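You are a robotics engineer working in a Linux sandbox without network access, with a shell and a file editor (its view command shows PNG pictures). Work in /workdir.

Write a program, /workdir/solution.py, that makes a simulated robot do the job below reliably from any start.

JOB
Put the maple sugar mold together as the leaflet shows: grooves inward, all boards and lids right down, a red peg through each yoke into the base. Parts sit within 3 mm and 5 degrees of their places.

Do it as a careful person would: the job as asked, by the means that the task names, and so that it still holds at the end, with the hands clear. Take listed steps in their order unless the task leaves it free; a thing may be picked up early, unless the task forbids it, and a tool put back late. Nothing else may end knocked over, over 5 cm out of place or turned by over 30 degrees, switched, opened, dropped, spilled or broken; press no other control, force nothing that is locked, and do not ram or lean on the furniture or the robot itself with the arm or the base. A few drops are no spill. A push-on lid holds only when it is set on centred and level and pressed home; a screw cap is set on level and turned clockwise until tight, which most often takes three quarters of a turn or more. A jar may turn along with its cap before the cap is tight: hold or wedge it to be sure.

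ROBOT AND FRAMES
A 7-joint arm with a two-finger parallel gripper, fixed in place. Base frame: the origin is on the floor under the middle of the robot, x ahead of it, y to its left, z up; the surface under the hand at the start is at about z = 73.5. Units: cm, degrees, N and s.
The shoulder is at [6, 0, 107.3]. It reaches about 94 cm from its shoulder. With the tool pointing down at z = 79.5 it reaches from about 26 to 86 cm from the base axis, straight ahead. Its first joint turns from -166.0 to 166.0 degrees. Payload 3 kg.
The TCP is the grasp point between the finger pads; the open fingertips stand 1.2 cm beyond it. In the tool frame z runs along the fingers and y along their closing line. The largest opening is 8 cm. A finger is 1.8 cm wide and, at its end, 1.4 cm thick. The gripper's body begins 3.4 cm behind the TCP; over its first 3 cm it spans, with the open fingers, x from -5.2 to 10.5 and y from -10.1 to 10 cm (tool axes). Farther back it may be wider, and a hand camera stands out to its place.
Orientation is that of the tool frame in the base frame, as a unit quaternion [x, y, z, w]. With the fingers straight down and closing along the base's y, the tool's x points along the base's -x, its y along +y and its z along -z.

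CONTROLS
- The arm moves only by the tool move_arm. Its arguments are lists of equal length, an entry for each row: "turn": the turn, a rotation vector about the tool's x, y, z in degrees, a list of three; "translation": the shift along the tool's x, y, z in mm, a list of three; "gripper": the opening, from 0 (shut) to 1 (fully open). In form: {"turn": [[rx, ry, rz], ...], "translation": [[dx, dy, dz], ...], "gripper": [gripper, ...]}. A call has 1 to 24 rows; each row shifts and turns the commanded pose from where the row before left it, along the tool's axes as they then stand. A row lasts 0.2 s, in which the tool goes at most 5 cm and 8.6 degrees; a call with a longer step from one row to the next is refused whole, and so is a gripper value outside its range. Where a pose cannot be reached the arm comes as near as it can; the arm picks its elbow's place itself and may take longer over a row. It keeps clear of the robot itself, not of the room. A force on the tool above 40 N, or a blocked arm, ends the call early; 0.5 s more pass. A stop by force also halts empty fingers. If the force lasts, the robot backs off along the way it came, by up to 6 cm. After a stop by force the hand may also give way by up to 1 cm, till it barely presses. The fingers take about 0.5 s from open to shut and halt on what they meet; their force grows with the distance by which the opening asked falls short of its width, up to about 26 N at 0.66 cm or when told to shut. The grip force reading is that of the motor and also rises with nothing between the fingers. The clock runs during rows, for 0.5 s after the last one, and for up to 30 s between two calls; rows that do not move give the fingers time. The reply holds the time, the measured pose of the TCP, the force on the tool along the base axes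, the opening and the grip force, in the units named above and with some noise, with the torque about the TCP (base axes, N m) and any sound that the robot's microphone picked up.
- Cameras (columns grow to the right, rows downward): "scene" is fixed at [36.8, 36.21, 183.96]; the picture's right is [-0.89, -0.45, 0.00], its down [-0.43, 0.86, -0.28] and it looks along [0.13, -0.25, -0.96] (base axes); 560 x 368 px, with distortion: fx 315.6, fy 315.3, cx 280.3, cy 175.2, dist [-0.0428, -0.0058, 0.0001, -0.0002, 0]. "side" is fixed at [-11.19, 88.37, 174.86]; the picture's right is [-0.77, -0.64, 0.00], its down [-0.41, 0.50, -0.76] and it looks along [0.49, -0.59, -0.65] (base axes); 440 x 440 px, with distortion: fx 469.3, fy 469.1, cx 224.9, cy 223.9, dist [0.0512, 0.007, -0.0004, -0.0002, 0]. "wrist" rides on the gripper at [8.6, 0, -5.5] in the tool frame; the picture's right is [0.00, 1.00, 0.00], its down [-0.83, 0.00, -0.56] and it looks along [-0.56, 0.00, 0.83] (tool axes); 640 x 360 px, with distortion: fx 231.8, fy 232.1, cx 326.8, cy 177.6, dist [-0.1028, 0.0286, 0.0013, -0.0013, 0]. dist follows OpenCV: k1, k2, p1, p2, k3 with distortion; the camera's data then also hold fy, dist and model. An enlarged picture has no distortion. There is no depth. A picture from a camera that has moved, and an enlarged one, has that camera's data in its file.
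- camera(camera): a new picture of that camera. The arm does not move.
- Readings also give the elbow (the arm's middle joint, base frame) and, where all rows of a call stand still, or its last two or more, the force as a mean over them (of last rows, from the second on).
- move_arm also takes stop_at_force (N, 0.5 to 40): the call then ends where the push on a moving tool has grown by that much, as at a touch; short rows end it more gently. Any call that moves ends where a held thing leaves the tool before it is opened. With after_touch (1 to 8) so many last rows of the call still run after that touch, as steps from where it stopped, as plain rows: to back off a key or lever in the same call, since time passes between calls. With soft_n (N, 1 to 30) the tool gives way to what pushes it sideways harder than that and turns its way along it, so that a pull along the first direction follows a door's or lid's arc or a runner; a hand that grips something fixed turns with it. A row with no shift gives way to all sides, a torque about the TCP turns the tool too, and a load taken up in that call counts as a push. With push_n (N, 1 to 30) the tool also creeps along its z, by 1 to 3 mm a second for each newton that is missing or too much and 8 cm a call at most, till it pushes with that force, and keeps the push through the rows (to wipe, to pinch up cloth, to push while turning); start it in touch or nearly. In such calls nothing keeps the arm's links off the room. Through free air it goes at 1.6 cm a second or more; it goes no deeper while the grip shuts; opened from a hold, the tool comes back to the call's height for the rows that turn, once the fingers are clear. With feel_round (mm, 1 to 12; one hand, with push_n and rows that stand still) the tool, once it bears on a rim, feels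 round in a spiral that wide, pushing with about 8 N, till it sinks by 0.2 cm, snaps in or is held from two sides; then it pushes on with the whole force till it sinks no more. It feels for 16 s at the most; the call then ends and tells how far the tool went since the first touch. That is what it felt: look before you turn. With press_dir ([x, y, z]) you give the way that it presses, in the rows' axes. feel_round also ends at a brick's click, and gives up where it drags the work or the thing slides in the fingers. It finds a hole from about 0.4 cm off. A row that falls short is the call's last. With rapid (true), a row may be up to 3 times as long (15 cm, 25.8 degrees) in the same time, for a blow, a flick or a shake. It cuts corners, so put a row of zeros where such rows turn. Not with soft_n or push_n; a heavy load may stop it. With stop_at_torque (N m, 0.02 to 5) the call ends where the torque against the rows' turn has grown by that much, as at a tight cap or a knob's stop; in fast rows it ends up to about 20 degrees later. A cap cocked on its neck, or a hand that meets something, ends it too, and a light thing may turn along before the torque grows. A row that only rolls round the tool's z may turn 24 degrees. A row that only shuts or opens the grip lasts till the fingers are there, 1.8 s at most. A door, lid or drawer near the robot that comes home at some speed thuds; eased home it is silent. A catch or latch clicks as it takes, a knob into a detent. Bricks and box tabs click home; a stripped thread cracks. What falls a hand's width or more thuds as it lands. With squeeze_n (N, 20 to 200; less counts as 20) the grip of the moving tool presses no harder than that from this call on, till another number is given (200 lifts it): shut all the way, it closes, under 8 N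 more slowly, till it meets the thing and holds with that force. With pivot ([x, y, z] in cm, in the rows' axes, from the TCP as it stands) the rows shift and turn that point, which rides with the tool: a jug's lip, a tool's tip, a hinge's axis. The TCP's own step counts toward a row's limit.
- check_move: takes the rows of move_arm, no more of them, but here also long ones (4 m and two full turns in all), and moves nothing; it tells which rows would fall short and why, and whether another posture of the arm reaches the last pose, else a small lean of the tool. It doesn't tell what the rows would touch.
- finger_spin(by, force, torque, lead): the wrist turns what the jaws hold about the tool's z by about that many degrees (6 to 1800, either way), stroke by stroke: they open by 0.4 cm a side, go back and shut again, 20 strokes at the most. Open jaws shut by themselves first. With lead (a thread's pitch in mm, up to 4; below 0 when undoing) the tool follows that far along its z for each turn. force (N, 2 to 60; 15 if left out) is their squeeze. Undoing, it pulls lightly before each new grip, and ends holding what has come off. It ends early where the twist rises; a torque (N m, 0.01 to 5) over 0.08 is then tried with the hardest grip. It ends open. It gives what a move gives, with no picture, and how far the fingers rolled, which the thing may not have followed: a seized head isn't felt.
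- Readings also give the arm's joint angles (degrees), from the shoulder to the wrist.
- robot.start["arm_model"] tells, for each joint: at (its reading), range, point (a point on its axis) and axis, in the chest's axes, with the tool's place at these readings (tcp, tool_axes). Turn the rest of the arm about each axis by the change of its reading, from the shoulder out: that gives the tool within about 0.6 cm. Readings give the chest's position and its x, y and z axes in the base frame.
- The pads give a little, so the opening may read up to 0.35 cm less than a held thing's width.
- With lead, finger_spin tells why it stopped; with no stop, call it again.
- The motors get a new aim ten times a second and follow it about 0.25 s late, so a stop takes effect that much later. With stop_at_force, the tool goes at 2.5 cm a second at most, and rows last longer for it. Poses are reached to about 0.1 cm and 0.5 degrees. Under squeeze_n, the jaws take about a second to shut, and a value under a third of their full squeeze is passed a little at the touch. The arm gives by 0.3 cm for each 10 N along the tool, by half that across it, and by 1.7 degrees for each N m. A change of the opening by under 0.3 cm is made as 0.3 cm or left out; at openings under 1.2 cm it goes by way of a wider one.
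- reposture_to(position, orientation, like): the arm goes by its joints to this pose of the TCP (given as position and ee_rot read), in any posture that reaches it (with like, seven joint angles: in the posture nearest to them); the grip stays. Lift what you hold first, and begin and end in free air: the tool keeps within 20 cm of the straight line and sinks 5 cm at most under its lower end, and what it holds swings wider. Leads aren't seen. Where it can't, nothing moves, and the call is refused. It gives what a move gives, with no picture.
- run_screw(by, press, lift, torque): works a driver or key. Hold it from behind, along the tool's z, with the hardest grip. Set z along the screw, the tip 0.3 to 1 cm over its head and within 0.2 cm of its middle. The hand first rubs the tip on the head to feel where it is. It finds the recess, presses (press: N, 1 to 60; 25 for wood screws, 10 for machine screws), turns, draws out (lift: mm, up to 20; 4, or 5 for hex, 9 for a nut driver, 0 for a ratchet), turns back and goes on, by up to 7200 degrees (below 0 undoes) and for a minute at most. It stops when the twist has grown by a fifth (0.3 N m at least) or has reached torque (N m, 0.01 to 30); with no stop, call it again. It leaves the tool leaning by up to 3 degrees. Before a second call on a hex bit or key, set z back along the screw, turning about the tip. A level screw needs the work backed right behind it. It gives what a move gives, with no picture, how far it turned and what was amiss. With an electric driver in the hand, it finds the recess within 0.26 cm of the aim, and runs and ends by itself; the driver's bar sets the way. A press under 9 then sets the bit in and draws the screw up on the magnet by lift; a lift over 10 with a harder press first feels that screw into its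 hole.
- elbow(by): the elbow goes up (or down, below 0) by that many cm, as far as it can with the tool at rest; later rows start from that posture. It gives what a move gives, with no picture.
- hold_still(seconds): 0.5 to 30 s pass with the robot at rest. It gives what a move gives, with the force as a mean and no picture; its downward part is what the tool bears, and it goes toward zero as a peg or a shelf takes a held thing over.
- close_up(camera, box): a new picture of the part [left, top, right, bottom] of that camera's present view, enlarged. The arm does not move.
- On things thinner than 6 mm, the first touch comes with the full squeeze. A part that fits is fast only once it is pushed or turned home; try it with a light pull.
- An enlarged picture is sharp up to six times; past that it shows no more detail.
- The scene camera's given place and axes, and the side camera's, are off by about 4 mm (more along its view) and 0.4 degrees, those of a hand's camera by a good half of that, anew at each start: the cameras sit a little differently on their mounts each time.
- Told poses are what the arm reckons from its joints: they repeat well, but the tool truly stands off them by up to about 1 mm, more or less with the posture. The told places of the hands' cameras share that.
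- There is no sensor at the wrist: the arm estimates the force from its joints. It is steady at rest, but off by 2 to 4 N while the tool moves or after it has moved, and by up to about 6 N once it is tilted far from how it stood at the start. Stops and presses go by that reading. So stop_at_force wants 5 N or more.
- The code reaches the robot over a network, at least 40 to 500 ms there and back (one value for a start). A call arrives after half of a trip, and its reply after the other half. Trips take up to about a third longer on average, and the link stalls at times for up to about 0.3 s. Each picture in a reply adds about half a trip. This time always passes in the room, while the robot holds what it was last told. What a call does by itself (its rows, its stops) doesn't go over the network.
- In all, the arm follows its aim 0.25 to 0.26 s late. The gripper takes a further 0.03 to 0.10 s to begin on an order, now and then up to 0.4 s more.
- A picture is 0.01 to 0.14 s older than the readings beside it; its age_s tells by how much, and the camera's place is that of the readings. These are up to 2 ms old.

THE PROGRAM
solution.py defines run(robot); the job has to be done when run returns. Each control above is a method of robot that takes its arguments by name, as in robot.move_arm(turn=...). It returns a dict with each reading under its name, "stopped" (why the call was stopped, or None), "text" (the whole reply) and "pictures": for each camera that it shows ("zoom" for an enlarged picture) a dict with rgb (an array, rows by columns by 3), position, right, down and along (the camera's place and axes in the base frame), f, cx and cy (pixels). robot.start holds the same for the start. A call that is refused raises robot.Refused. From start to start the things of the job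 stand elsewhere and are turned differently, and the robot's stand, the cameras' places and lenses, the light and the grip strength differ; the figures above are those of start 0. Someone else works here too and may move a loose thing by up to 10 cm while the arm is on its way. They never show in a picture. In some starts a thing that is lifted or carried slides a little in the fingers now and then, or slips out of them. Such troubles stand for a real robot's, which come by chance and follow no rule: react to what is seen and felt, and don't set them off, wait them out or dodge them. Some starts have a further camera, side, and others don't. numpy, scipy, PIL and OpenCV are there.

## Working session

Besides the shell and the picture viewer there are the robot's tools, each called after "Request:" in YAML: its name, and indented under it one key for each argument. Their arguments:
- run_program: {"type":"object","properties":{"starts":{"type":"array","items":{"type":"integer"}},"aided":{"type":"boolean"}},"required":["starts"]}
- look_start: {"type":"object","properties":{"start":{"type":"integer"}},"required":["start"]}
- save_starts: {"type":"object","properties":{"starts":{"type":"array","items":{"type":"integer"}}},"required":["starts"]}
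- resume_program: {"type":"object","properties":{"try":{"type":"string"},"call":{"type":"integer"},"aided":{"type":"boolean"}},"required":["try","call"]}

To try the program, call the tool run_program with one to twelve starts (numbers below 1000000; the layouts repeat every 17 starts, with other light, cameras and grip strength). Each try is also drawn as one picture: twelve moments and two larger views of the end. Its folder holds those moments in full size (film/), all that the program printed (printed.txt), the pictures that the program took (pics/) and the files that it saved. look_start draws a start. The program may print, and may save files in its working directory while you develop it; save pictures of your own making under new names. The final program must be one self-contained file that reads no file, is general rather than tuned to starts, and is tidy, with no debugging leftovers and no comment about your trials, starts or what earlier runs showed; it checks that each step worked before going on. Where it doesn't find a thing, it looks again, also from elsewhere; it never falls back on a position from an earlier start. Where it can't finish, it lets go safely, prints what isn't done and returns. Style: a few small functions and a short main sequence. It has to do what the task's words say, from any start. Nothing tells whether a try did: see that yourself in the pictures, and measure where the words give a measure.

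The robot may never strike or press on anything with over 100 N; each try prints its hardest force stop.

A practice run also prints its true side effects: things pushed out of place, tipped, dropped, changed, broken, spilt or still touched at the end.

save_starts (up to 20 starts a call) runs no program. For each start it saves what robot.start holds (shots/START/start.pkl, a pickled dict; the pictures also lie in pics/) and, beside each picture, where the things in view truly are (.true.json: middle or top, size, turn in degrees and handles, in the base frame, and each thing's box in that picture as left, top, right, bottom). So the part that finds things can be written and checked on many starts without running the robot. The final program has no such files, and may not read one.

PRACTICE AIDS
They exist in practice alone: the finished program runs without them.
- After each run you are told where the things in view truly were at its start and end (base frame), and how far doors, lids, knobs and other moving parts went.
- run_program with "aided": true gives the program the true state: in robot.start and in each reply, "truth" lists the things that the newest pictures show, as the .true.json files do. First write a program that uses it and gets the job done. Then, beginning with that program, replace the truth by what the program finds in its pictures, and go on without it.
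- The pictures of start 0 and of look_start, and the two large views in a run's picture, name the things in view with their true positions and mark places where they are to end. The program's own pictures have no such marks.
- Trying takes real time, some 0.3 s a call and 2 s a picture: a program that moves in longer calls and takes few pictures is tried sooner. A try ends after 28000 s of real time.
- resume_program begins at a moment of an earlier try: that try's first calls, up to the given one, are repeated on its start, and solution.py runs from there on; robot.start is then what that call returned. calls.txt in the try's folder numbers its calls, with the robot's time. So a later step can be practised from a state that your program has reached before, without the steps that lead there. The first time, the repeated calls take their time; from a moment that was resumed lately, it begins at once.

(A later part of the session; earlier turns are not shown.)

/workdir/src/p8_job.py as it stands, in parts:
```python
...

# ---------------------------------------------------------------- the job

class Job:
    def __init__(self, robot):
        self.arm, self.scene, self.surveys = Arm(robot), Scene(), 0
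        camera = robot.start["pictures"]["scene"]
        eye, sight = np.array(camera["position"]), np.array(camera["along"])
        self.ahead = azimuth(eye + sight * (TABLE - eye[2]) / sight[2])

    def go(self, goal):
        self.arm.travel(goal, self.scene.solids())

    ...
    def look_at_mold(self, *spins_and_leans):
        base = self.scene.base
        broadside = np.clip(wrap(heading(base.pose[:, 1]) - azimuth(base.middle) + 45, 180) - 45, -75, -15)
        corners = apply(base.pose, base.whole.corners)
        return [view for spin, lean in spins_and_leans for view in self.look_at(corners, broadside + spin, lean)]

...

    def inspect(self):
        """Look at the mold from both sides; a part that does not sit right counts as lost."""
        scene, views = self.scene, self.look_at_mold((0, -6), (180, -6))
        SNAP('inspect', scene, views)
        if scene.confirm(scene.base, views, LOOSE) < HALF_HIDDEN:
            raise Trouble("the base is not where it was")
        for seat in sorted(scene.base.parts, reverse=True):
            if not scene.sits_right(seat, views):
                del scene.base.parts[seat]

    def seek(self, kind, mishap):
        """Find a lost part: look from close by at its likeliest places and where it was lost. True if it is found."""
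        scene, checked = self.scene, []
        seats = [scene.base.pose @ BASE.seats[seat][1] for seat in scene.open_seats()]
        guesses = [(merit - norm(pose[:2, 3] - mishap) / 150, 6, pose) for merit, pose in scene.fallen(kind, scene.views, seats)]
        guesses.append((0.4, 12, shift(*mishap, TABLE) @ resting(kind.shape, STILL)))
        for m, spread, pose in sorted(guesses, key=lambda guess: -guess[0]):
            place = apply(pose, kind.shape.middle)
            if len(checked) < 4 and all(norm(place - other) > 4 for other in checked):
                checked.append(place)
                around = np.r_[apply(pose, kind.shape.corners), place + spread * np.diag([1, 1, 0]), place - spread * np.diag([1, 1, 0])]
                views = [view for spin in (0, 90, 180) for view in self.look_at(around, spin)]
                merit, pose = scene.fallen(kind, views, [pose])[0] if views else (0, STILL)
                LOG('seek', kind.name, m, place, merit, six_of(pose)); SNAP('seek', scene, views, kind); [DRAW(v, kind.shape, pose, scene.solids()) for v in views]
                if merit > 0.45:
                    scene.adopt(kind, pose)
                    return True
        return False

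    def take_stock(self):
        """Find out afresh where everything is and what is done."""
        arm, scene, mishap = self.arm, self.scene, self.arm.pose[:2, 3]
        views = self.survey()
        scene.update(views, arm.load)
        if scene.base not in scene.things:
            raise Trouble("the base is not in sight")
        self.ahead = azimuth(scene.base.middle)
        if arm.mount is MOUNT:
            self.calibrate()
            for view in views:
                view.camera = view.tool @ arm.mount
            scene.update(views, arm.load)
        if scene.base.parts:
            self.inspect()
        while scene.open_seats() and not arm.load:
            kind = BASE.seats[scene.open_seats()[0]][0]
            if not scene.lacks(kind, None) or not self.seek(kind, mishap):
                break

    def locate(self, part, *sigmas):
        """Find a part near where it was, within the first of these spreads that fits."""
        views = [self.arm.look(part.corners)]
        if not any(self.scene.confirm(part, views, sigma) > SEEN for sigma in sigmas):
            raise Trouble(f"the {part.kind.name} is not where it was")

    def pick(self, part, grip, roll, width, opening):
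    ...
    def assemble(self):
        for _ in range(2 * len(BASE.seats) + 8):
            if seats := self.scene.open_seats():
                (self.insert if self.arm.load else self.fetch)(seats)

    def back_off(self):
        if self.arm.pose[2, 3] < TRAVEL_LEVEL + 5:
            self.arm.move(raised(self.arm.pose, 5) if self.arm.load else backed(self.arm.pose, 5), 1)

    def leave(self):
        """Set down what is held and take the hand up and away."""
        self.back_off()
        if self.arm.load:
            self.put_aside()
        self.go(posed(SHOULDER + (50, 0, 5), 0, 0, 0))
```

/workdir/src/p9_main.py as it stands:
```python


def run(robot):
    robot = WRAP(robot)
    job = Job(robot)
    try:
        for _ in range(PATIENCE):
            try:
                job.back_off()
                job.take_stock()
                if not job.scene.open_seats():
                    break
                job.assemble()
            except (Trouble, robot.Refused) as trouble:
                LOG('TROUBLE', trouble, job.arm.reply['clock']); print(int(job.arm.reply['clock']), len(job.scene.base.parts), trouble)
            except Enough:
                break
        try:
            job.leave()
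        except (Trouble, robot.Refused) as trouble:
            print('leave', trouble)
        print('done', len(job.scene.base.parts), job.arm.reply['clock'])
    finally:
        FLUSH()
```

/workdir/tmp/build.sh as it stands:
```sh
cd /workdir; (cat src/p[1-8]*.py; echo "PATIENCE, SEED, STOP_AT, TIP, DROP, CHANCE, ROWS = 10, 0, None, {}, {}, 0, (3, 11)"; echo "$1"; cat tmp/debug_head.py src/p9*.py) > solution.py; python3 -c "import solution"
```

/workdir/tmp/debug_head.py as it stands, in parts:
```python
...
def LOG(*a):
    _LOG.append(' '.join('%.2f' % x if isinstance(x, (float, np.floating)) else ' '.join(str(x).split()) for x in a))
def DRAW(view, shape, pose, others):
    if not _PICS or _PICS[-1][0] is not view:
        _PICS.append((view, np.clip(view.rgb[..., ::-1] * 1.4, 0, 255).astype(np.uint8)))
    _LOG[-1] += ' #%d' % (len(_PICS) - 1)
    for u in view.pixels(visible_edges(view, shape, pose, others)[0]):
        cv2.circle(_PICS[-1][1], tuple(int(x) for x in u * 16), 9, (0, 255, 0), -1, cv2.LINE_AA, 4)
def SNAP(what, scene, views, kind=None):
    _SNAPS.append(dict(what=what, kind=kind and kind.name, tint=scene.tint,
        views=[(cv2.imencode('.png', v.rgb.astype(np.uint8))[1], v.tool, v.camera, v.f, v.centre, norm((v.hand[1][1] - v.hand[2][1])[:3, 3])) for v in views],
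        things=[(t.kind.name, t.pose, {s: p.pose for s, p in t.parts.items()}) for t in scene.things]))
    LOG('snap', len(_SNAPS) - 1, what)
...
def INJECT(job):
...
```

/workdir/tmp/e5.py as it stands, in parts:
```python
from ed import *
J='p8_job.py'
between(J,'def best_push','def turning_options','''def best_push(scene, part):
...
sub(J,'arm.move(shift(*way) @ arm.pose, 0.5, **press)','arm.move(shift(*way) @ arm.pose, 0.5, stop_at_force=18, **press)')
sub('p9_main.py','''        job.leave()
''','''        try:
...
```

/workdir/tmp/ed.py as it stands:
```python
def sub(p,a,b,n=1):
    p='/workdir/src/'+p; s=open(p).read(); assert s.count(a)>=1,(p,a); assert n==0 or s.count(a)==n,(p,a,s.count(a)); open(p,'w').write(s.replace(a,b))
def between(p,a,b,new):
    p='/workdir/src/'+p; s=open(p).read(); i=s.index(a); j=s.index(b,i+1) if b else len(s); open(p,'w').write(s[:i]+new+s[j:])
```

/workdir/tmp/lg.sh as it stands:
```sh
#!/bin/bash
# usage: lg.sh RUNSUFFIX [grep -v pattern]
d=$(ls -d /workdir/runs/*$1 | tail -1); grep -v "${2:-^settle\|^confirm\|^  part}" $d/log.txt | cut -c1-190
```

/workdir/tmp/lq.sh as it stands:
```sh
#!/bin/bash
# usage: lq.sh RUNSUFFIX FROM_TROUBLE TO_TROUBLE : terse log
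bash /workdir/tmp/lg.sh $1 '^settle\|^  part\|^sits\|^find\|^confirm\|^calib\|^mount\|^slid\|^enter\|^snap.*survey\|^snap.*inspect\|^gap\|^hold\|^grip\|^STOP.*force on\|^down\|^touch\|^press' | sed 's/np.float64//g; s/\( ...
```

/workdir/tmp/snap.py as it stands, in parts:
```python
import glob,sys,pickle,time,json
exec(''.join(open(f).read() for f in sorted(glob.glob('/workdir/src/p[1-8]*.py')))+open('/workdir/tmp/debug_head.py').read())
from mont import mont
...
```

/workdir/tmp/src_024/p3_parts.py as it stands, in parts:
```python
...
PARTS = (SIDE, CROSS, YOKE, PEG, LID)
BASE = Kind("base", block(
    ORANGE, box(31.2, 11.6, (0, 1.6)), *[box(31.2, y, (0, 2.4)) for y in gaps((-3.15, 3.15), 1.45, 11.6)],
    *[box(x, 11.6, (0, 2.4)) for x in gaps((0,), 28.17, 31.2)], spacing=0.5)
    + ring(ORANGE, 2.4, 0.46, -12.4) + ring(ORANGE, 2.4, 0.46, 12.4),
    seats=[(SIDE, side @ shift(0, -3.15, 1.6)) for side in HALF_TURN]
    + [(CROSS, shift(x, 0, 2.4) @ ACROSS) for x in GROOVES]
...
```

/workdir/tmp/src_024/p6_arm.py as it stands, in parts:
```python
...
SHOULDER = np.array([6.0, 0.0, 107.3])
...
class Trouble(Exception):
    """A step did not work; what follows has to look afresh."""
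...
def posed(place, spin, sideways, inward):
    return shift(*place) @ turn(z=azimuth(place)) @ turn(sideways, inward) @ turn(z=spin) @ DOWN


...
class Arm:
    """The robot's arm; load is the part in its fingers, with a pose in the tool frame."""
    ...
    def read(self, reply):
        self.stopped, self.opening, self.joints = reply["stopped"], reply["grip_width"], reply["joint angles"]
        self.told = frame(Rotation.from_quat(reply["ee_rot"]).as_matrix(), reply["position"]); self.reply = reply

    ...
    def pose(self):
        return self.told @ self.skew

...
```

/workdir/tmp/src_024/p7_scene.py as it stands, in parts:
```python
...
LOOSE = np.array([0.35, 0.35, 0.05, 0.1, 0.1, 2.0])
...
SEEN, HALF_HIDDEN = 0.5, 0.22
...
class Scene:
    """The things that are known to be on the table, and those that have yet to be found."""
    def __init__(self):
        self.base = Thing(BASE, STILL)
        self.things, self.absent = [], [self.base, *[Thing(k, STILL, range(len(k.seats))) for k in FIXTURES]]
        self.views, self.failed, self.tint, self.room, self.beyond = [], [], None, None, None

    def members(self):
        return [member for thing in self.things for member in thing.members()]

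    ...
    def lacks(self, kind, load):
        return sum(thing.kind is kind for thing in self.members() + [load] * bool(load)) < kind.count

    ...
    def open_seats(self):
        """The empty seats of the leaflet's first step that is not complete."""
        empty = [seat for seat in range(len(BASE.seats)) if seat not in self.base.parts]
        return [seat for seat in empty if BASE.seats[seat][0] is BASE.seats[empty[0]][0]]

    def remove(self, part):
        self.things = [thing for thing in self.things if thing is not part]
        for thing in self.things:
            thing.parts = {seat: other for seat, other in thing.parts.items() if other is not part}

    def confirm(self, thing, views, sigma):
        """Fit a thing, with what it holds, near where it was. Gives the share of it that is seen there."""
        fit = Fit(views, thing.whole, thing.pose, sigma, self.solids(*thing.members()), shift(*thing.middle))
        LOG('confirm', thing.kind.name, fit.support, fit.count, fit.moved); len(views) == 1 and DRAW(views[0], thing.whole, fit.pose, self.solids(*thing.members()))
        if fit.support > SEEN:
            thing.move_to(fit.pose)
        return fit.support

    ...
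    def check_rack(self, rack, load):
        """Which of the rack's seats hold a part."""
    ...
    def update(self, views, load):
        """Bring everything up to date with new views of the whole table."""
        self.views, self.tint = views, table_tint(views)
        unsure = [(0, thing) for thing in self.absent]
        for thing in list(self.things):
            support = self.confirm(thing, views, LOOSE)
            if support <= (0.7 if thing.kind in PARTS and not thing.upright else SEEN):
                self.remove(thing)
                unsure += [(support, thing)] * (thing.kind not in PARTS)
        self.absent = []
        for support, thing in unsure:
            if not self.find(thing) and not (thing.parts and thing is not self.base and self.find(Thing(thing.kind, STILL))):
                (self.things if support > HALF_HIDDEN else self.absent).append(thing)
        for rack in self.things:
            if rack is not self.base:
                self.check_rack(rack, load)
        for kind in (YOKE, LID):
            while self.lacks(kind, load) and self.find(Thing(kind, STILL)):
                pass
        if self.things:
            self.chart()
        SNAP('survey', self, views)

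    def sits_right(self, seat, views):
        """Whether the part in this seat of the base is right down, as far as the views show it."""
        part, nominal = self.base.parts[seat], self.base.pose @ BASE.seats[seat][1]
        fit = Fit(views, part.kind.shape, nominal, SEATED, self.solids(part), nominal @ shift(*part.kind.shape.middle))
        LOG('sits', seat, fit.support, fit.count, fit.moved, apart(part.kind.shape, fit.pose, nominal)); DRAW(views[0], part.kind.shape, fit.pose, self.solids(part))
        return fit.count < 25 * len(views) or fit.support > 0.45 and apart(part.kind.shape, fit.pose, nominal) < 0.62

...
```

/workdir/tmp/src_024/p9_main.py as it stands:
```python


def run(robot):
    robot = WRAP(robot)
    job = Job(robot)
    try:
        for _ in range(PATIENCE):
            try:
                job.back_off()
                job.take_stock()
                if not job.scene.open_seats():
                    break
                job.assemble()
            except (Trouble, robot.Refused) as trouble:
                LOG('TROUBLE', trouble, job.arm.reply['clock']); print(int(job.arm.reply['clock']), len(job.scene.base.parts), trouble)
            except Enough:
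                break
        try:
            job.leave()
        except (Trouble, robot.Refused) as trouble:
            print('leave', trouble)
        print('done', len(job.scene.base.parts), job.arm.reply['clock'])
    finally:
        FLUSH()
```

```bash
cd /workdir && bash tmp/lq.sh 025_start15 1 7 | cut -c1-170 | grep -v '^snap\|^insert' | head -70
```

```text
TROUBLE the cross fell out of the fingers 197.3
pick cross [ 54.3 46.9 74.1 0 0.1 -35.1] grip [ 0 0 3.7 0 0 180 ] 0.0 0.8 2.1 [100.7 0.0 0.1] 245.7
TROUBLE the cross is not where it was 252.5
seek cross 0.6 [49.4 40 76.6 ] 0.7 [ 49.4 40.0 74.3 -0.1 0.3 144.6]
pick cross [ 49.4 40.0 74.3 0 0 144.6] grip [ 0 0 3.7 0 0 0 ] 0.0 0.8 2.1 [101.9 0 0 ] 331.8
part 0 0.8 423 [0 0 0 0.3 0.0 0.1]
part 1 0.9 244 [ 0.0 0 0.0 -0.2 0 -0.0]
pick cross [ 51.9 43.4 74.1 0 0.1 -35.2] grip [ 0 0 3.7 0 0 180 ] 0.0 0.8 2.1 [101.3 0.0 0.1 ] 385.5
TROUBLE the hand met something on its way to the cross 395.5
pick cross [ 47.0 36.6 74.2 0 0.1 -35.1] grip [ 0 0 3.7 0 0 180 ] 0.0 0.8 2.1 [103.1 0.1 0.1 ] 445.9
part 0 0.8 394 [0 0 0 0.2 0.0 0.0]
part 1 0.8 244 [0 0 0.0 -0.2 0 -0.0]
pick cross [ 44.6 33.1 74.2 0 0.1 -35.1] grip [ 0 0 3.7 0 0 180 ] 0.0 0.8 3.2 [104.2 0.1 0.1 ] 484.4
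INJECTED 6 [51.2, 26.9, 89.5]
TROUBLE the cross fell out of the fingers 502.9
seek cross 0.6 [50.2 27.6 74 ] 0.9 [48.0 27.1 74.0 59.9 79.8 81.7]
pick cross [48.0 27.1 73.9 60.8 81.0 81.0] grip [ 0 0 2.4 -89.4 11.7 -11.7] 0.0 4.8 7.2 [ 74.1 -14.4 4.1] 577.4
set down [57.9 1.2 73.9 80.9 46.7 46.7] [ 60.0 -12.9 7.4]
pick cross [57.9 1.2 73.9 80.9 46.7 46.7] grip [ 0 0 4.1 -52.4 52.4 78.4] 0.0 5.6 8.0 [150.8 10.9 19.6] 642.1
set down [ 62 -4 73.5 0 0 -150 ] [-54.8 55.2 38.8]
route 0.0 6.0 6 [3, 4, 42, 4, 3]
pick cross [ 62 -4 73.5 0 0 -150 ] grip [ 0 0 3.7 0 0 180 ] 0.0 0.8 3.2 [34.0 0 0 ] 689.6
route 3.0 39.0 12 [3, 4, 24, 0, 3]
miss [ 6.3 0.2 8.2 51.8 -51.8 -77.6] ((34.0), (4.8e-19), (-7.1e-19)) [-31.5, 83.8, 22.3, 30.8, 19.2, 120.2, 42.9]
TROUBLE the arm fell short 700.3
seek cross 0.4 [52.9 -9.8 75.9 ] 0.2 [ 57.8 -25.5 80.3 -58.7 154.7 -61.1]
seek cross 0.3 [54.3 45.0 77.6] 0.7 [ 54.3 45.0 75.4 -0.1 -0.1 -37.6 ]
pick cross [ 61.9 -4.0 73.5 0 0 -149.5] grip [ 0 0 3.7 12.5 0 179.5] 0.0 0.8 3.2 [34.5 4.5 -6.5] 802.3
part 0 0.8 368 [0 0 0 0.2 0.0 0.0]
part 1 0.8 217 [0 0 0.0 -0.3 0 0 ]
pick cross [ 54.3 45.0 75.4 0 0 -37.6 ] grip [ 0 0 4.1 -5.8 5.8 89.8] 0.0 5.6 8.0 [ 9.3 -1.2 7.4 ] 858.5
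set down [ 60 3 73.5 0 0 -120 ] [-33.2 3.9 6.0]
pick cross [ 60 3 73.5 0 0 -120 ] grip [ 0 0 3.7 0 0 180 ] 0.0 0.8 3.2 [56.8 0 0 ] 910.6
part 0 0.7 294 [ 0.0 0 0 0.4 0.0 0.0]
part 1 0.9 174 [0 0 0 0 0 0 ]
pick cross [ 51.9 43.4 74.1 0 0.1 -35.3] grip [ 0 0 3.7 0 0 0 ] 0.0 0.8 3.2 [-78.7 0.1 0.1] 949.0
part 0 0.8 290 [ 0.0 0 0 0 0.0 0.0]
part 1 0.8 179 [0 0.0 0 0.1 0 -0.0]
pick yoke [ 43.3 -18.5 73.5 0 0.0 -13.2] grip [0 0 3.4 0 8 0 ] 0.0 1.6 4.0 [13.1 -1.9 7.8] 1004.4
INJECTED 10 [51.1, -8.0, 89.5]
TROUBLE the yoke fell out of the fingers 1027.1
seek yoke 0.7 [ 50.1 -16.9 74.3] 0.7 [ 50.4 -18.4 74.4 8.7 -122.3 -122.3]
pick yoke [ 50.4 -18.4 74.3 9.4 -122.6 -122.6] grip [ 0 0 2.5 22.8 114.9 114.9] 0.0 1.4 3.8 [ 28.7 10.8 -19.7] 1104.7
set down [ 55.5 -25.5 78.5 11.7 -89.4 11.7] [133.4 -48.8 -46.2]
route 0.0 6.0 6 [3, 4, 26, 4, 3]
pick yoke [ 55.5 -25.5 78.5 11.7 -89.4 11.7] grip [ 2 0 2.5 0 37.5 0 ] 0.0 1.6 4.0 [ 44.1 36.5 -37.7 ] 1166.0
route 0.0 3.0 6 [3, 4, 28, 3, 3]
set down [53 29 73.5 0 0 60 ] [ 27.3 -17.4 33.6]
route 0.0 7.5 6 [3, 3, 26, 3, 3]
pick yoke [53 29 73.5 0 0 60 ] grip [ 0 0 3.4 0 0 0 ] 0.0 1.6 4.0 [28.3 0 0 ] 1211.3
part 0 0.9 191 [0 0.0 0 0.3 0.0 0.0]
part 1 0.8 134 [ 0.0 0 0 -0.1 0 -0.0]
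pick yoke [ 45.1 -6.2 73.5 -0.2 0.1 -101.1] grip [ 0 0 3.4 0 0 180 ] -5.0 1.6 4.0 [87.8 0.1 5.2 ] 1249.0
part 0 0.7 193 [ 0.0 0 0 -0.1 0 0.0]
part 1 0.9 141 [ 0.0 0 0 -0.1 0 0.0]
pick peg [ 60.3 -30.2 73.8 -0.3 0.0 -13.7] grip [ 0 0 7.9 0 0 0 ] 0.0 1.8 4.2 [15.2 -0.3 -0.0] 1297.3
untangle [-76.9, 11.4, 92.6, 153.0, -23.2, 30.0, -62.5]
INJECTED 5 [61.5, -25.3, 93.9]
TROUBLE the peg fell out of the fingers 1326.6
seek peg 0.5 [ 69.8 -26.0 74.2] 0.6 [ 67.9 -29.6 74.1 -65.3 -96.0 -123.7]
pick peg [ 67.9 -29.6 74.1 -85.0 -51.9 -91.3] grip [ 0.7 0 7.5 0 90 0 ] 0.0 1.8 4.2 [-97.7 4.0 -0.5] 1397.5
set down [ 68.0 -9.0 74.3 -35.1 -84.9 -35.1] [-41.2 0.0 0.0]
pick peg [ 68.0 -9.0 74.3 -35.1 -84.9 -35.1] grip [ 0 0 7.9 68.8 0 166.3 ] 0.0 1.8 4.2 [138.5 -29.8 -33.7 ] 1467.0
route 0.0 3.0 6 [3, 1, 37, 3, 3]
route 0.0 4.5 6 [3, 3, 24, 3, 3]
part 7 0.7 157 [ 0 0.0 0 0.0 -0.1 -0.4 ]
pick peg [ 65.1 -31.3 73.8 -0.3 0.0 -13.1] grip [0 0 7.9 0 8 0 ] 0.0 1.8 4.2 [14.6 -2.3 7.6] 1533.3
route 0.0 0.0 6 [3, 3, 21, 1, 3]
part 7 1.0 68 [ 0.0 0 0 0.0 0 -0.2]
part 8 0.8 222 [ 0.0 0 0 0.1 -0.1 0.2]
```

```bash
cd /workdir/tmp && python3 - <<'EOF'
from ed import *
between('p8_job.py','    def inspect(self):','    def seek(','''    def inspect(self):
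        """Look at the last two steps from both sides; a part that is found out of its seat is a spare one again."""
        scene, views = self.scene, self.look_at_mold((0, -6), (180, -6))
        SNAP('inspect', scene, views)
        if scene.confirm(scene.base, views, LOOSE) < HALF_HIDDEN:
            raise Trouble("the base is not where it was")
        steps = [kind for kind in PARTS if any(part.kind is kind for part in scene.base.members())][-2:]
        self.doubts = []
        for seat, part in sorted(scene.base.parts.items(), reverse=True):
            if part.kind in steps and not scene.sits_right(seat, views):
                del scene.base.parts[seat]
                if not self.seek(part.kind, part.pose[:2, 3]):
                    scene.base.parts[seat] = part
                    self.doubts.append(seat)

''')
between('p8_job.py','        if scene.base.parts:\n            self.inspect()','    def locate(','''        while (seats := scene.open_seats()) and not arm.load:
            kind = BASE.seats[seats[0]][0]
            if not scene.lacks(kind, None) or not self.seek(kind, mishap):
                break
        if scene.base.parts and not arm.load:
            self.inspect()

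''')
sub('p8_job.py','self.arm, self.scene, self.surveys = Arm(robot), Scene(), 0','self.arm, self.scene, self.surveys, self.doubts = Arm(robot), Scene(), 0, []')
sub('p8_job.py','''for sigma in sigmas):
            raise''','''for sigma in sigmas):
            self.scene.missed = [part.middle]
            raise''')
sub('p7_scene.py','self.views, self.failed, self.tint, self.room, self.beyond = [], [], None, None, None','self.views, self.failed, self.missed = [], [], []\n        self.tint = self.room = self.beyond = None')
sub('p7_scene.py','''                self.check_rack(rack, load)
''','''                self.check_rack(rack, load)
        for part, place in itertools.product(self.members(), self.missed):
            if part.kind in PARTS and norm(part.middle - place) < 1:
                self.remove(part)
        self.missed = []
''')
sub('p9_main.py',"print('done', len(job.scene.base.parts), job.arm.reply['clock'])","print('done', len(job.scene.base.parts), job.doubts, job.arm.reply['clock'])")
EOF
cd /workdir; bash tmp/lq.sh 025_start5 1 11 | cut -c1-170 | grep -v '^snap\|^insert\|^part' | sed -n '1,8p;24,70p'
```

```text
TROUBLE the cross fell out of the fingers 160.8
pick cross [ 57.4 -8.9 74.2 0.0 0.2 146.9] grip [ 0 0 3.7 0 0 180 ] 0.0 0.8 2.1 [-23.1 -0.1 0.0] 197.6
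STOP stopped in row 4: the held thing left the tool [-1.7, 0.1, -0.8] [57.4, -8.8, 89.1] 216.5
TROUBLE the cross fell out of the fingers 216.5
pick cross [ 57.5 -9.0 74.2 0 0.2 147.0] grip [ 0 0 3.7 0 0 180 ] 0.0 0.8 2.1 [-23.0 -0.1 0.0] 253.9
pick cross [ 59.8 -5.4 74.1 0 0.2 147.0] grip [ 0 0 3.7 0 0 180 ] 0.0 0.8 2.1 [-27.1 -0.1 0.0] 292.2
INJECTED 4 [59.2, -8.5, 89.5]
TROUBLE the cross fell out of the fingers 309.9
pick cross [ 25 -54 73.5 0 0 60 ] grip [ 0 0 3.7 0 0 0 ] 0.0 0.8 3.2 [130.6 0 0 ] 673.6
pick yoke [ 23.4 -43.1 73.4 0 0.0 -32.5] grip [ 0 0 3.4 0 0 0 ] 0.0 1.6 4.0 [35.3 0 0.0] 716.0
INJECTED 6 [29.3, -43.1, 89.5]
TROUBLE the yoke fell out of the fingers 732.9
seek yoke 0.8 [ 31.5 -30.8 74.3] 0.5 [ 32.7 -32.0 74.2 -82.5 -35.0 36.5]
pick yoke [ 32.7 -32.0 74.3 -84.6 -35.9 35.9] grip [ 4.4 0 1.6 84.9 35.1 35.1] 0.0 3.2 5.6 [ 90.0 -45 -0.0] 802.1
route 0.0 1.5 6 [3, 1, 27, 3, 3]
set down [ 25.2 -55.3 78.5 -90.7 -52.3 -90.7] [ 40.2 29.1 -34.4]
route 0.0 10.5 6 [3, 6, 24, 3, 3]
pick yoke [ 25.2 -55.3 78.5 -90.7 -52.3 -90.7] grip [ 4.2 0 2.5 0 37.5 0 ] 0.0 1.6 4.0 [-51.0 -40.8 -33.0] 866.2
route 0.0 0.0 6 [3, 3, 31, 3, 3]
set down [ 27 -52 73.5 0 0 15 ] [ 78.7 -36.5 7.2]
route 0.0 10.5 6 [3, 3, 29, 4, 3]
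pick yoke [ 27 -52 73.5 0 0 15 ] grip [ 0 0 3.4 0 0 0 ] 0.0 1.6 4.0 [83.0 0 0 ] 904.0
pick yoke [ 25.8 -42.4 73.4 0.0 0.1 123.7] grip [ 0 0 3.4 0 0 180 ] 0.0 1.6 4.0 [ 8.7 -0.1 -0.0] 937.1
pick peg [ 29.9 -64.2 73.7 0.2 0.4 173.8] grip [ 0 0 7.9 0 0 180 ] 0.0 1.8 4.2 [63.3 -0.2 -0.2] 972.8
INJECTED 8 [37.9, -54.3, 93.9]
TROUBLE the peg fell out of the fingers 991.0
seek peg 0.4 [ 38.9 -52.2 74.5 ] 0.8 [ 42.3 -55.3 73.9 20.6 -94.9 -87.6]
pick peg [ 25.0 -63.6 73.7 0.2 0.5 174.1] grip [ 0 0 7.9 0 0 180 ] 0.0 1.8 4.2 [67.4 -0.2 -0.2] 1053.4
drag peg [ 42.3 -55.3 73.9 -32.0 -80.5 -35.0] [ 0.8 -2.8 0 ] [120 0 0.]
dragged [ 0.8 -2.9 -0.1] [-3.7, 2.9, 8.2]
TROUBLE the peg had to be pulled clear 1121.9
seek peg 0.7 [ 40.0 -54.8 74.4] 0.7 [ 43.3 -57.8 73.9 -61.8 -58.3 6.2]
drag peg [ 43.3 -57.8 73.9 -31.6 -80.7 -34.5] [-7.3 6.8 0 ] [90 0 -0.]
dragged [-7.1 6.5 -0.0] [3.4, -1.9, 10.0]
TROUBLE the peg had to be pulled clear 1214.8
pick peg [ 29.9 -64.2 73.7 0.2 0.6 174.0] grip [ 0 0 7.9 0 0 180 ] 0.0 1.8 4.2 [63.5 -0.3 -0.3] 1254.9
TROUBLE the peg is not where it was 1264.1
seek peg 0.4 [ 30.0 -64.1 77.4] 0.7 [ 36.3 -51.9 73.9 23.1 -99.5 -89.8]
pick peg [ 36.3 -51.9 74.3 -35.5 -84.8 -35.5] grip [ 0 0 7.5 0 90 0 ] 0.0 1.8 4.2 [16.1 0 0 ] 1327.2
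set down [ 25.8 -57.7 74.3 -90.7 -52.3 -90.7] [-54.7 0.0 0.0]
pick peg [ 25.8 -57.7 74.3 -90.7 -52.3 -90.7] grip [ 0 0 7.9 78.9 0 161.7] 0.0 1.8 3.1 [124.9 -31.1 -21.7] 1379.1
route 0.0 3.0 6 [3, 2, 20, 3, 3]
pick lid [ 34.6 -56.1 73.5 -0.2 -0.1 -51.6] grip [ 0 0 3 0 0 0.] 0.0 1.8 4.2 [11.4 -0.1 -0.2] 1429.0
route 0.0 0.0 6 [3, 3, 19, 1, 3]
INJECTED 10 [49.0, -41.9, 87.9]
TROUBLE the lid fell out of the fingers 1449.6
seek side 0.5 [ 53.1 -31.5 77.9] 0.4 [ 53.2 -31.4 80.8 -158.3 -84.3 0.5]
```

```bash
cd /workdir && cat > tmp/main_final.py <<'EOF'

def run(robot):
    job = Job(robot)
    for _ in range(PATIENCE):
        try:
            job.back_off()
            job.take_stock()
            if not job.scene.open_seats():
                break
            job.assemble()
        except (Trouble, robot.Refused) as trouble:
            print(f"Looking again, because {trouble}.")
    with contextlib.suppress(Trouble, robot.Refused):
        job.leave()
    job.report()
EOF
cd tmp && python3 - <<'EOF'
from ed import *
sub('p8_job.py','''        self.go(posed(SHOULDER + (50, 0, 5), 0, 0, 0))
''','''        self.go(posed(SHOULDER + (50, 0, 5), 0, 0, 0))

    def report(self):
        empty = [kind.name for seat, (kind, _) in enumerate(BASE.seats) if seat not in self.scene.base.parts]
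        faults = [f"a {name} is not in" for name in empty] \\
            + [f"a {BASE.seats[seat][0].name} may not sit right" for seat in self.doubts]
        print(f"Not done: {', '.join(faults)}." if faults else "The mold is put together.")
''')
sub('p8_job.py',"for m, spread, pose in sorted(guesses","for _, spread, pose in sorted(guesses")
sub('p8_job.py',"LOG('seek', kind.name, m, place","LOG('seek', kind.name, _, place")
sub('p8_job.py',"""# ---------------------------------------------------------------- the job

""","""# ---------------------------------------------------------------- the job

PATIENCE = 30


""")
EOF
cat > final.py <<'EOF'
import glob,re
s=''.join(open(f).read() for f in sorted(glob.glob('/workdir/src/p[1-8]*.py'))).rstrip('\n')+'\n\n'+open('/workdir/tmp/main_final.py').read()
s=s.replace('; self.reply = reply','')
s=re.sub(r'^ *(if .*: |for .*: )?(LOG|SNAP|DRAW|INJECT)\(.*\n','',s,flags=re.M)
s=re.sub(r'\n{3,}(# -----)',r'\n\n\n\1',s)
s=re.sub(r'([^\n])\n\n(# -----)',r'\1\n\n\n\2',s)
assert not re.search(r'LOG|SNAP|DRAW|INJECT|\.reply',s)
open('/workdir/tmp/final_solution.py','w').write(s)
compile(s,'x','exec'); print(s.count('\n'),'lines; longest',max(map(len,s.split('\n'))))
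EOF
python3 final.py; python3 -m pyflakes final_solution.py 2>&1 | head; cd /workdir; bash tmp/build.sh "PATIENCE=14"
```

```text
1621 lines; longest 137
python3.13: No module named pyflakes
```

Request:
run_program:
  starts: [100,101,102,103,104,105,106,107,108,109,110,111]

```text
start 100: the program ran to its end; ended at 1118 s after 461 calls; force stops 0; side effects: none; picture: runs/026_start100/film.png
truly, at the start (base frame, cm): sugar mold base middle [56.9, 15.7, 74.7], turned 8.0 degrees; grooved side board middle [72.5, 45.9, 76.9], turned -91.0 degrees; grooved side board middle [67.1, 45.9, 76.9], turned 89.0 degrees; cross board middle [54.3, 47.0, 76.5], turned -125.0 degrees; cross board middle [51.9, 43.6, 76.5], turned -125.0 degrees; cross board middle [49.4, 40.1, 76.5], turned -125.0 degrees; cross board middle [47.0, 36.7, 76.5], turned -125.0 degrees; cross board middle [44.6, 33.3, 76.5], turned -125.0 degrees; dark yoke middle [45.2, -6.2, 75.1], turned 169.0 degrees; red peg middle [60.5, -30.1, 78.4], turned -103.0 degrees; dark yoke middle [43.5, -18.6, 75.1], turned -103.0 degrees; red peg middle [65.3, -31.3, 78.4], turned -103.0 degrees; press lid middle [57.2, -9.7, 75.3], turned -120.0 degrees; press lid middle [61.2, -21.9, 75.3], turned -78.0 degrees; press lid middle [70.6, 0.5, 75.3], turned -74.0 degrees; press lid middle [71.3, -17.2, 75.3], turned -110.0 degrees
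truly, at the end (base frame, cm): sugar mold base middle [56.9, 15.7, 74.7], turned 8.0 degrees; grooved side board middle [57.4, 12.6, 77.9], turned -172.0 degrees; grooved side board middle [56.5, 18.8, 77.9], turned 8.0 degrees; cross board middle [51.8, 15.0, 78.3], turned -173.0 degrees; cross board middle [57.0, 15.8, 78.3], turned -172.0 degrees; cross board middle [62.1, 16.5, 78.3], turned -172.0 degrees; cross board middle [67.2, 17.2, 78.3], turned -172.0 degrees; cross board middle [46.6, 14.3, 78.3], turned -172.0 degrees; dark yoke middle [44.6, 13.9, 79.7], turned -172.0 degrees; red peg middle [69.2, 17.4, 79.1], turned -23.0 degrees; dark yoke middle [69.2, 17.4, 79.7], turned 8.0 degrees; red peg middle [44.6, 13.9, 79.1], turned -53.0 degrees; press lid middle [49.2, 14.6, 81.7], turned -172.0 degrees; press lid middle [54.4, 15.3, 81.7], turned 8.0 degrees; press lid middle [59.6, 16.0, 81.7], turned 9.0 degrees; press lid middle [64.7, 16.8, 81.7], turned 9.0 degrees
830 13 the grip on the lid failed
done 15 [] 1117.4

start 101: the program did not end by itself; ended at 446 s after 263 calls; force stops 0; side effects: mould peg2 is still touched; picture: runs/026_start101/film.png
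truly, at the start (base frame, cm): sugar mold base middle [52.3, 22.1, 74.7], turned 25.0 degrees; grooved side board middle [65.2, 50.1, 76.9], turned -94.0 degrees; grooved side board middle [59.8, 50.5, 76.9], turned 86.0 degrees; cross board middle [46.2, 59.0, 76.5], turned -87.0 degrees; cross board middle [46.5, 54.8, 76.5], turned -87.0 degrees; cross board middle [46.7, 50.7, 76.5], turned -87.0 degrees; cross board middle [47.0, 46.5, 76.5], turned -87.0 degrees; cross board middle [47.2, 42.3, 76.5], turned -87.0 degrees; dark yoke middle [44.9, 0.9, 75.1], turned -32.0 degrees; red peg middle [42.1, -20.9, 78.4], turned -122.0 degrees; dark yoke middle [42.4, -9.9, 75.1], turned 101.0 degrees; red peg middle [46.3, -23.5, 78.4], turned -122.0 degrees; press lid middle [55.3, 1.5, 75.3], turned -79.0 degrees; press lid middle [54.2, -12.2, 75.3], turned -122.0 degrees; press lid middle [65.2, -5.1, 75.3], turned -127.0 degrees; press lid middle [76.3, -16.3, 75.3], turned -81.0 degrees
truly, at the end (base frame, cm): sugar mold base middle [52.3, 22.0, 74.7], turned 25.0 degrees; grooved side board middle [53.7, 19.1, 77.9], turned -155.0 degrees; grooved side board middle [51.0, 24.9, 77.9], turned 25.0 degrees; cross board middle [57.0, 24.3, 78.3], turned -155.0 degrees; cross board middle [52.3, 22.0, 78.3], turned -155.0 degrees; cross board middle [61.7, 26.5, 78.3], turned -155.0 degrees; cross board middle [42.9, 17.6, 78.3], turned -155.0 degrees; cross board middle [47.6, 19.8, 78.3], turned 25.0 degrees; dark yoke middle [41.2, 16.7, 79.7], turned 25.0 degrees; red peg middle [42.1, -20.9, 78.4], turned -122.0 degrees; dark yoke middle [63.6, 27.2, 79.7], turned -154.0 degrees; red peg middle [63.6, 27.1, 85.9], turned -5.0 degrees; press lid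 middle [55.3, 1.5, 75.3], turned -79.0 degrees; press lid middle [54.2, -12.2, 75.3], turned -122.0 degrees; press lid middle [65.2, -5.1, 75.3], turned -127.0 degrees; press lid middle [76.3, -16.3, 75.3], turned -81.0 degrees

start 102: the program did not end by itself; ended at 661 s after 350 calls; force stops 0; side effects: mould lid4 is still touched; picture: runs/026_start102/film.png
truly, at the start (base frame, cm): sugar mold base middle [63.4, 6.3, 74.7], turned 119.0 degrees; grooved side board middle [73.2, 41.0, 76.9], turned -97.0 degrees; grooved side board middle [67.9, 41.7, 76.9], turned 83.0 degrees; cross board middle [54.4, 46.2, 76.5], turned -101.0 degrees; cross board middle [53.5, 42.1, 76.5], turned -101.0 degrees; cross board middle [52.7, 38.0, 76.5], turned -101.0 degrees; cross board middle [51.9, 33.9, 76.5], turned -101.0 degrees; cross board middle [51.1, 29.7, 76.5], turned -101.0 degrees; dark yoke middle [48.7, -14.7, 75.1], turned -63.0 degrees; red peg middle [50.5, -33.3, 78.4], turned -119.0 degrees; dark yoke middle [56.1, -24.2, 75.1], turned -49.0 degrees; red peg middle [54.9, -35.7, 78.4], turned -119.0 degrees; press lid middle [67.5, -16.7, 75.3], turned -88.0 degrees; press lid middle [67.4, -28.1, 75.3], turned -91.0 degrees; press lid middle [81.8, -16.8, 75.3], turned -75.0 degrees; press lid middle [79.4, -28.9, 75.3], turned -57.0 degrees
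truly, at the end (base frame, cm): sugar mold base middle [63.6, 6.2, 74.7], turned 120.0 degrees; grooved side board middle [66.4, 7.8, 77.9], turned -61.0 degrees; grooved side board middle [60.9, 4.6, 77.9], turned 120.0 degrees; cross board middle [68.8, -2.9, 78.3], turned 119.0 degrees; cross board middle [66.2, 1.7, 78.3], turned 119.0 degrees; cross board middle [63.7, 6.2, 78.3], turned 120.0 degrees; cross board middle [61.1, 10.7, 78.3], turned 120.0 degrees; cross board middle [58.5, 15.3, 78.3], turned -61.0 degrees; dark yoke middle [69.7, -4.6, 79.7], turned -61.0 degrees; red peg middle [57.4, 16.9, 79.1], turned -46.0 degrees; dark yoke middle [57.5, 16.9, 79.7], turned -61.0 degrees; red peg middle [69.7, -4.6, 79.1], turned -61.0 degrees; press lid middle [67.5, -16.7, 75.3], turned -88.0 degrees; press lid middle [67.4, -28.1, 75.3], turned -91.0 degrees; press lid middle [81.8, -16.8, 75.3], turned -75.0 degrees; press lid middle [67.3, -0.6, 85.1], turned -60.0 degrees

start 103: the simulator could not run this start; take another

start 104: the program ran to its end; ended at 1156 s after 519 calls; force stops 0; side effects: none; picture: runs/026_start104/film.png
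truly, at the start (base frame, cm): sugar mold base middle [62.2, 18.8, 74.7], turned -159.0 degrees; grooved side board middle [74.4, 55.3, 76.9], turned -69.0 degrees; grooved side board middle [69.3, 53.4, 76.9], turned 111.0 degrees; cross board middle [51.6, 52.1, 76.5], turned -90.0 degrees; cross board middle [51.6, 47.9, 76.5], turned -90.0 degrees; cross board middle [51.6, 43.7, 76.5], turned -90.0 degrees; cross board middle [51.6, 39.5, 76.5], turned -90.0 degrees; cross board middle [51.6, 35.3, 76.5], turned -90.0 degrees; dark yoke middle [49.3, -5.3, 75.1], turned -77.0 degrees; red peg middle [52.2, -24.3, 78.4], turned -60.0 degrees; dark yoke middle [49.6, -12.9, 75.1], turned -119.0 degrees; red peg middle [56.5, -21.7, 78.4], turned -60.0 degrees; press lid middle [69.1, 0.6, 75.3], turned -91.0 degrees; press lid middle [67.7, -7.7, 75.3], turned -115.0 degrees; press lid middle [79.5, -8.5, 75.3], turned -81.0 degrees; press lid middle [74.4, -18.1, 75.3], turned 81.0 degrees
truly, at the end (base frame, cm): sugar mold base middle [62.2, 18.8, 74.7], turned -158.0 degrees; grooved side board middle [63.3, 15.8, 77.9], turned -158.0 degrees; grooved side board middle [61.1, 21.7, 77.9], turned 22.0 degrees; cross board middle [67.0, 20.8, 78.3], turned -160.0 degrees; cross board middle [57.4, 16.9, 78.3], turned -160.0 degrees; cross board middle [52.5, 15.0, 78.3], turned 20.0 degrees; cross board middle [62.2, 18.8, 78.3], turned 20.0 degrees; cross board middle [71.8, 22.7, 78.3], turned 20.0 degrees; dark yoke middle [50.6, 14.1, 79.7], turned 21.0 degrees; red peg middle [50.6, 14.1, 79.1], turned -55.0 degrees; dark yoke middle [73.7, 23.3, 79.7], turned 21.0 degrees; red peg middle [73.7, 23.3, 79.1], turned -68.0 degrees; press lid middle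 [54.9, 15.9, 81.7], turned -159.0 degrees; press lid middle [59.8, 17.8, 81.7], turned -159.0 degrees; press lid middle [69.5, 21.7, 81.7], turned 21.0 degrees; press lid middle [64.7, 19.7, 81.7], turned -158.0 degrees
288 5 the cross board fell out of the fingers
340 5 the cross board is not where it was
done 15 [] 1155.5

start 105: the program ran to its end; ended at 965 s after 420 calls; force stops 0; side effects: none; picture: runs/026_start105/film.png
truly, at the start (base frame, cm): sugar mold base middle [53.9, -26.1, 74.7], turned 126.0 degrees; grooved side board middle [84.5, -16.2, 76.9], turned -137.0 degrees; grooved side board middle [80.7, -12.2, 76.9], turned 43.0 degrees; cross board middle [69.2, 5.3, 76.5], turned -142.0 degrees; cross board middle [65.9, 2.7, 76.5], turned -142.0 degrees; cross board middle [62.6, 0.1, 76.5], turned -142.0 degrees; cross board middle [59.3, -2.5, 76.5], turned -142.0 degrees; cross board middle [56.0, -5.1, 76.5], turned -142.0 degrees; dark yoke middle [29.3, -27.8, 75.1], turned 128.0 degrees; red peg middle [20.4, -44.9, 78.4], turned -116.0 degrees; dark yoke middle [25.0, -36.9, 75.1], turned -146.0 degrees; red peg middle [24.9, -47.0, 78.4], turned -116.0 degrees; press lid middle [38.8, -37.1, 75.3], turned -161.0 degrees; press lid middle [38.5, -51.6, 75.3], turned -130.0 degrees; press lid middle [47.9, -49.8, 75.3], turned -153.0 degrees; press lid middle [50.1, -60.7, 75.3], turned 0.0 degrees
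truly, at the end (base frame, cm): sugar mold base middle [54.0, -26.1, 74.7], turned 127.0 degrees; grooved side board middle [51.4, -28.0, 77.9], turned 127.0 degrees; grooved side board middle [56.5, -24.3, 77.9], turned -53.0 degrees; cross board middle [50.9, -22.0, 78.3], turned 126.0 degrees; cross board middle [54.0, -26.1, 78.3], turned 126.0 degrees; cross board middle [57.1, -30.3, 78.3], turned 126.0 degrees; cross board middle [60.2, -34.5, 78.3], turned 126.0 degrees; cross board middle [47.7, -17.8, 78.3], turned 126.0 degrees; dark yoke middle [46.6, -16.1, 79.7], turned 126.0 degrees; red peg middle [46.6, -16.1, 79.1], turned -84.0 degrees; dark yoke middle [61.3, -36.0, 79.7], turned -54.0 degrees; red peg middle [61.3, -36.1, 79.1], turned -83.0 degrees; press lid middle [49.2, -19.9, 81.7], turned -53.0 degrees; press lid middle [52.4, -24.1, 81.7], turned -54.0 degrees; press lid middle [55.5, -28.1, 81.7], turned -53.0 degrees; press lid middle [58.5, -32.5, 81.7], turned -54.0 degrees
done 15 [] 964.9

start 106: the simulator could not run this start; take another

start 107: the program ran to its end; ended at 1041 s after 425 calls; force stops 0; side effects: none; picture: runs/026_start107/film.png
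truly, at the start (base frame, cm): sugar mold base middle [55.8, -33.0, 74.7], turned -124.0 degrees; grooved side board middle [86.8, -16.6, 76.9], turned -134.0 degrees; grooved side board middle [83.0, -12.8, 76.9], turned 46.0 degrees; cross board middle [66.7, 5.1, 76.5], turned -123.0 degrees; cross board middle [64.4, 1.6, 76.5], turned -123.0 degrees; cross board middle [62.2, -1.9, 76.5], turned -123.0 degrees; cross board middle [59.9, -5.5, 76.5], turned -123.0 degrees; cross board middle [57.6, -9.0, 76.5], turned -123.0 degrees; dark yoke middle [35.2, -32.3, 75.1], turned 159.0 degrees; red peg middle [25.1, -63.7, 78.4], turned -96.0 degrees; dark yoke middle [23.6, -43.2, 75.1], turned -122.0 degrees; red peg middle [30.0, -64.2, 78.4], turned -96.0 degrees; press lid middle [39.7, -47.9, 75.3], turned -128.0 degrees; press lid middle [34.8, -56.3, 75.3], turned -142.0 degrees; press lid middle [46.2, -54.7, 75.3], turned -135.0 degrees; press lid middle [50.8, -69.1, 75.3], turned -143.0 degrees
truly, at the end (base frame, cm): sugar mold base middle [55.8, -33.1, 74.7], turned -124.0 degrees; grooved side board middle [58.4, -34.9, 77.9], turned -124.0 degrees; grooved side board middle [53.1, -31.3, 77.9], turned 56.0 degrees; cross board middle [61.7, -24.5, 78.3], turned -125.0 degrees; cross board middle [58.7, -28.9, 78.3], turned -125.0 degrees; cross board middle [55.8, -33.2, 78.3], turned -125.0 degrees; cross board middle [52.9, -37.5, 78.3], turned -124.0 degrees; cross board middle [50.0, -41.8, 78.3], turned -125.0 degrees; dark yoke middle [62.7, -22.9, 79.7], turned 56.0 degrees; red peg middle [48.8, -43.4, 79.1], turned -94.0 degrees; dark yoke middle [48.8, -43.4, 79.7], turned -124.0 degrees; red peg middle [62.7, -22.9, 79.1],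 turned -64.0 degrees; press lid middle [60.1, -26.8, 81.7], turned -124.0 degrees; press lid middle [51.4, -39.6, 81.7], turned -124.0 degrees; press lid middle [57.3, -31.0, 81.7], turned -124.0 degrees; press lid middle [54.3, -35.3, 81.7], turned -125.0 degrees
done 15 [] 1040.7

start 108: the program ran to its end; ended at 999 s after 427 calls; force stops 0; side effects: none; picture: runs/026_start108/film.png
truly, at the start (base frame, cm): sugar mold base middle [62.1, 11.0, 74.7], turned 16.0 degrees; grooved side board middle [74.9, 43.9, 76.9], turned -95.0 degrees; grooved side board middle [69.5, 44.4, 76.9], turned 85.0 degrees; cross board middle [51.0, 42.1, 76.5], turned -94.0 degrees; cross board middle [50.7, 38.0, 76.5], turned -94.0 degrees; cross board middle [50.4, 33.8, 76.5], turned -94.0 degrees; cross board middle [50.2, 29.6, 76.5], turned -94.0 degrees; cross board middle [49.9, 25.4, 76.5], turned -94.0 degrees; dark yoke middle [49.2, -11.2, 75.1], turned 102.0 degrees; red peg middle [62.5, -33.2, 78.4], turned -72.0 degrees; dark yoke middle [53.2, -19.7, 75.1], turned -95.0 degrees; red peg middle [67.2, -31.6, 78.4], turned -72.0 degrees; press lid middle [63.1, -10.7, 75.3], turned -69.0 degrees; press lid middle [67.1, -22.6, 75.3], turned -97.0 degrees; press lid middle [81.9, -10.7, 75.3], turned -68.0 degrees; press lid middle [79.7, -20.9, 75.3], turned -114.0 degrees
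truly, at the end (base frame, cm): sugar mold base middle [62.0, 10.9, 74.7], turned 16.0 degrees; grooved side board middle [62.8, 7.8, 77.9], turned -164.0 degrees; grooved side board middle [61.1, 13.9, 77.9], turned 16.0 degrees; cross board middle [56.9, 9.6, 78.3], turned -165.0 degrees; cross board middle [51.9, 8.1, 78.3], turned 16.0 degrees; cross board middle [61.9, 10.9, 78.3], turned 15.0 degrees; cross board middle [72.0, 13.7, 78.3], turned 16.0 degrees; cross board middle [66.9, 12.3, 78.3], turned 15.0 degrees; dark yoke middle [49.9, 7.5, 79.7], turned -165.0 degrees; red peg middle [50.0, 7.5, 79.1], turned -44.0 degrees; dark yoke middle [73.8, 14.1, 79.7], turned 16.0 degrees; red peg middle [73.8, 14.1, 79.1], turned -45.0 degrees; press lid middle [69.5, 12.9, 81.7], turned 16.0 degrees; press lid middle [59.5, 10.1, 81.7], turned 15.0 degrees; press lid middle [64.5, 11.5, 81.7], turned 15.0 degrees; press lid middle [54.4, 8.8, 81.7], turned -165.0 degrees
done 15 [] 999.4

start 109: the simulator could not run this start; take another

start 110: the simulator could not run this start; take another

start 111: the program ran to its end; ended at 1343 s after 580 calls; force stops 0; side effects: none; picture: runs/026_start111/film.png
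truly, at the start (base frame, cm): sugar mold base middle [64.8, 16.8, 74.7], turned -81.0 degrees; grooved side board middle [69.4, 52.1, 76.9], turned -108.0 degrees; grooved side board middle [64.3, 53.8, 76.9], turned 72.0 degrees; cross board middle [48.6, 60.2, 76.5], turned -88.0 degrees; cross board middle [48.7, 56.0, 76.5], turned -88.0 degrees; cross board middle [48.9, 51.8, 76.5], turned -88.0 degrees; cross board middle [49.0, 47.6, 76.5], turned -88.0 degrees; cross board middle [49.2, 43.4, 76.5], turned -88.0 degrees; dark yoke middle [49.1, 5.6, 75.1], turned -160.0 degrees; red peg middle [44.3, -23.5, 78.4], turned -103.0 degrees; dark yoke middle [45.4, -6.9, 75.1], turned -42.0 degrees; red peg middle [49.2, -24.6, 78.4], turned -103.0 degrees; press lid middle [62.9, -6.8, 75.3], turned -96.0 degrees; press lid middle [63.8, -16.9, 75.3], turned -79.0 degrees; press lid middle [71.0, -5.5, 75.3], turned -90.0 degrees; press lid middle [72.7, -19.6, 75.3], turned 70.0 degrees
truly, at the end (base frame, cm): sugar mold base middle [64.8, 16.6, 74.7], turned -82.0 degrees; grooved side board middle [68.0, 17.0, 77.9], turned -82.0 degrees; grooved side board middle [61.7, 16.1, 77.9], turned 98.0 degrees; cross board middle [66.4, 6.2, 78.3], turned 98.0 degrees; cross board middle [65.7, 11.4, 78.3], turned 98.0 degrees; cross board middle [64.9, 16.5, 78.3], turned 98.0 degrees; cross board middle [63.3, 26.9, 78.3], turned 98.0 degrees; cross board middle [64.1, 21.7, 78.3], turned -82.0 degrees; dark yoke middle [66.7, 4.3, 79.7], turned 99.0 degrees; red peg middle [63.1, 28.8, 79.1], turned -22.0 degrees; dark yoke middle [63.1, 28.8, 79.7], turned -82.0 degrees; red peg middle [66.7, 4.3, 79.1], turned -20.0 degrees; press lid middle [64.6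, 19.1, 81.7], turned -82.0 degrees; press lid middle [66.0, 8.7, 81.7], turned -82.0 degrees; press lid middle [65.3, 13.9, 81.7], turned 99.0 degrees; press lid middle [63.8, 24.2, 81.7], turned 98.0 degrees
932 9 the peg does not go in
done 15 [] 1343.2
```

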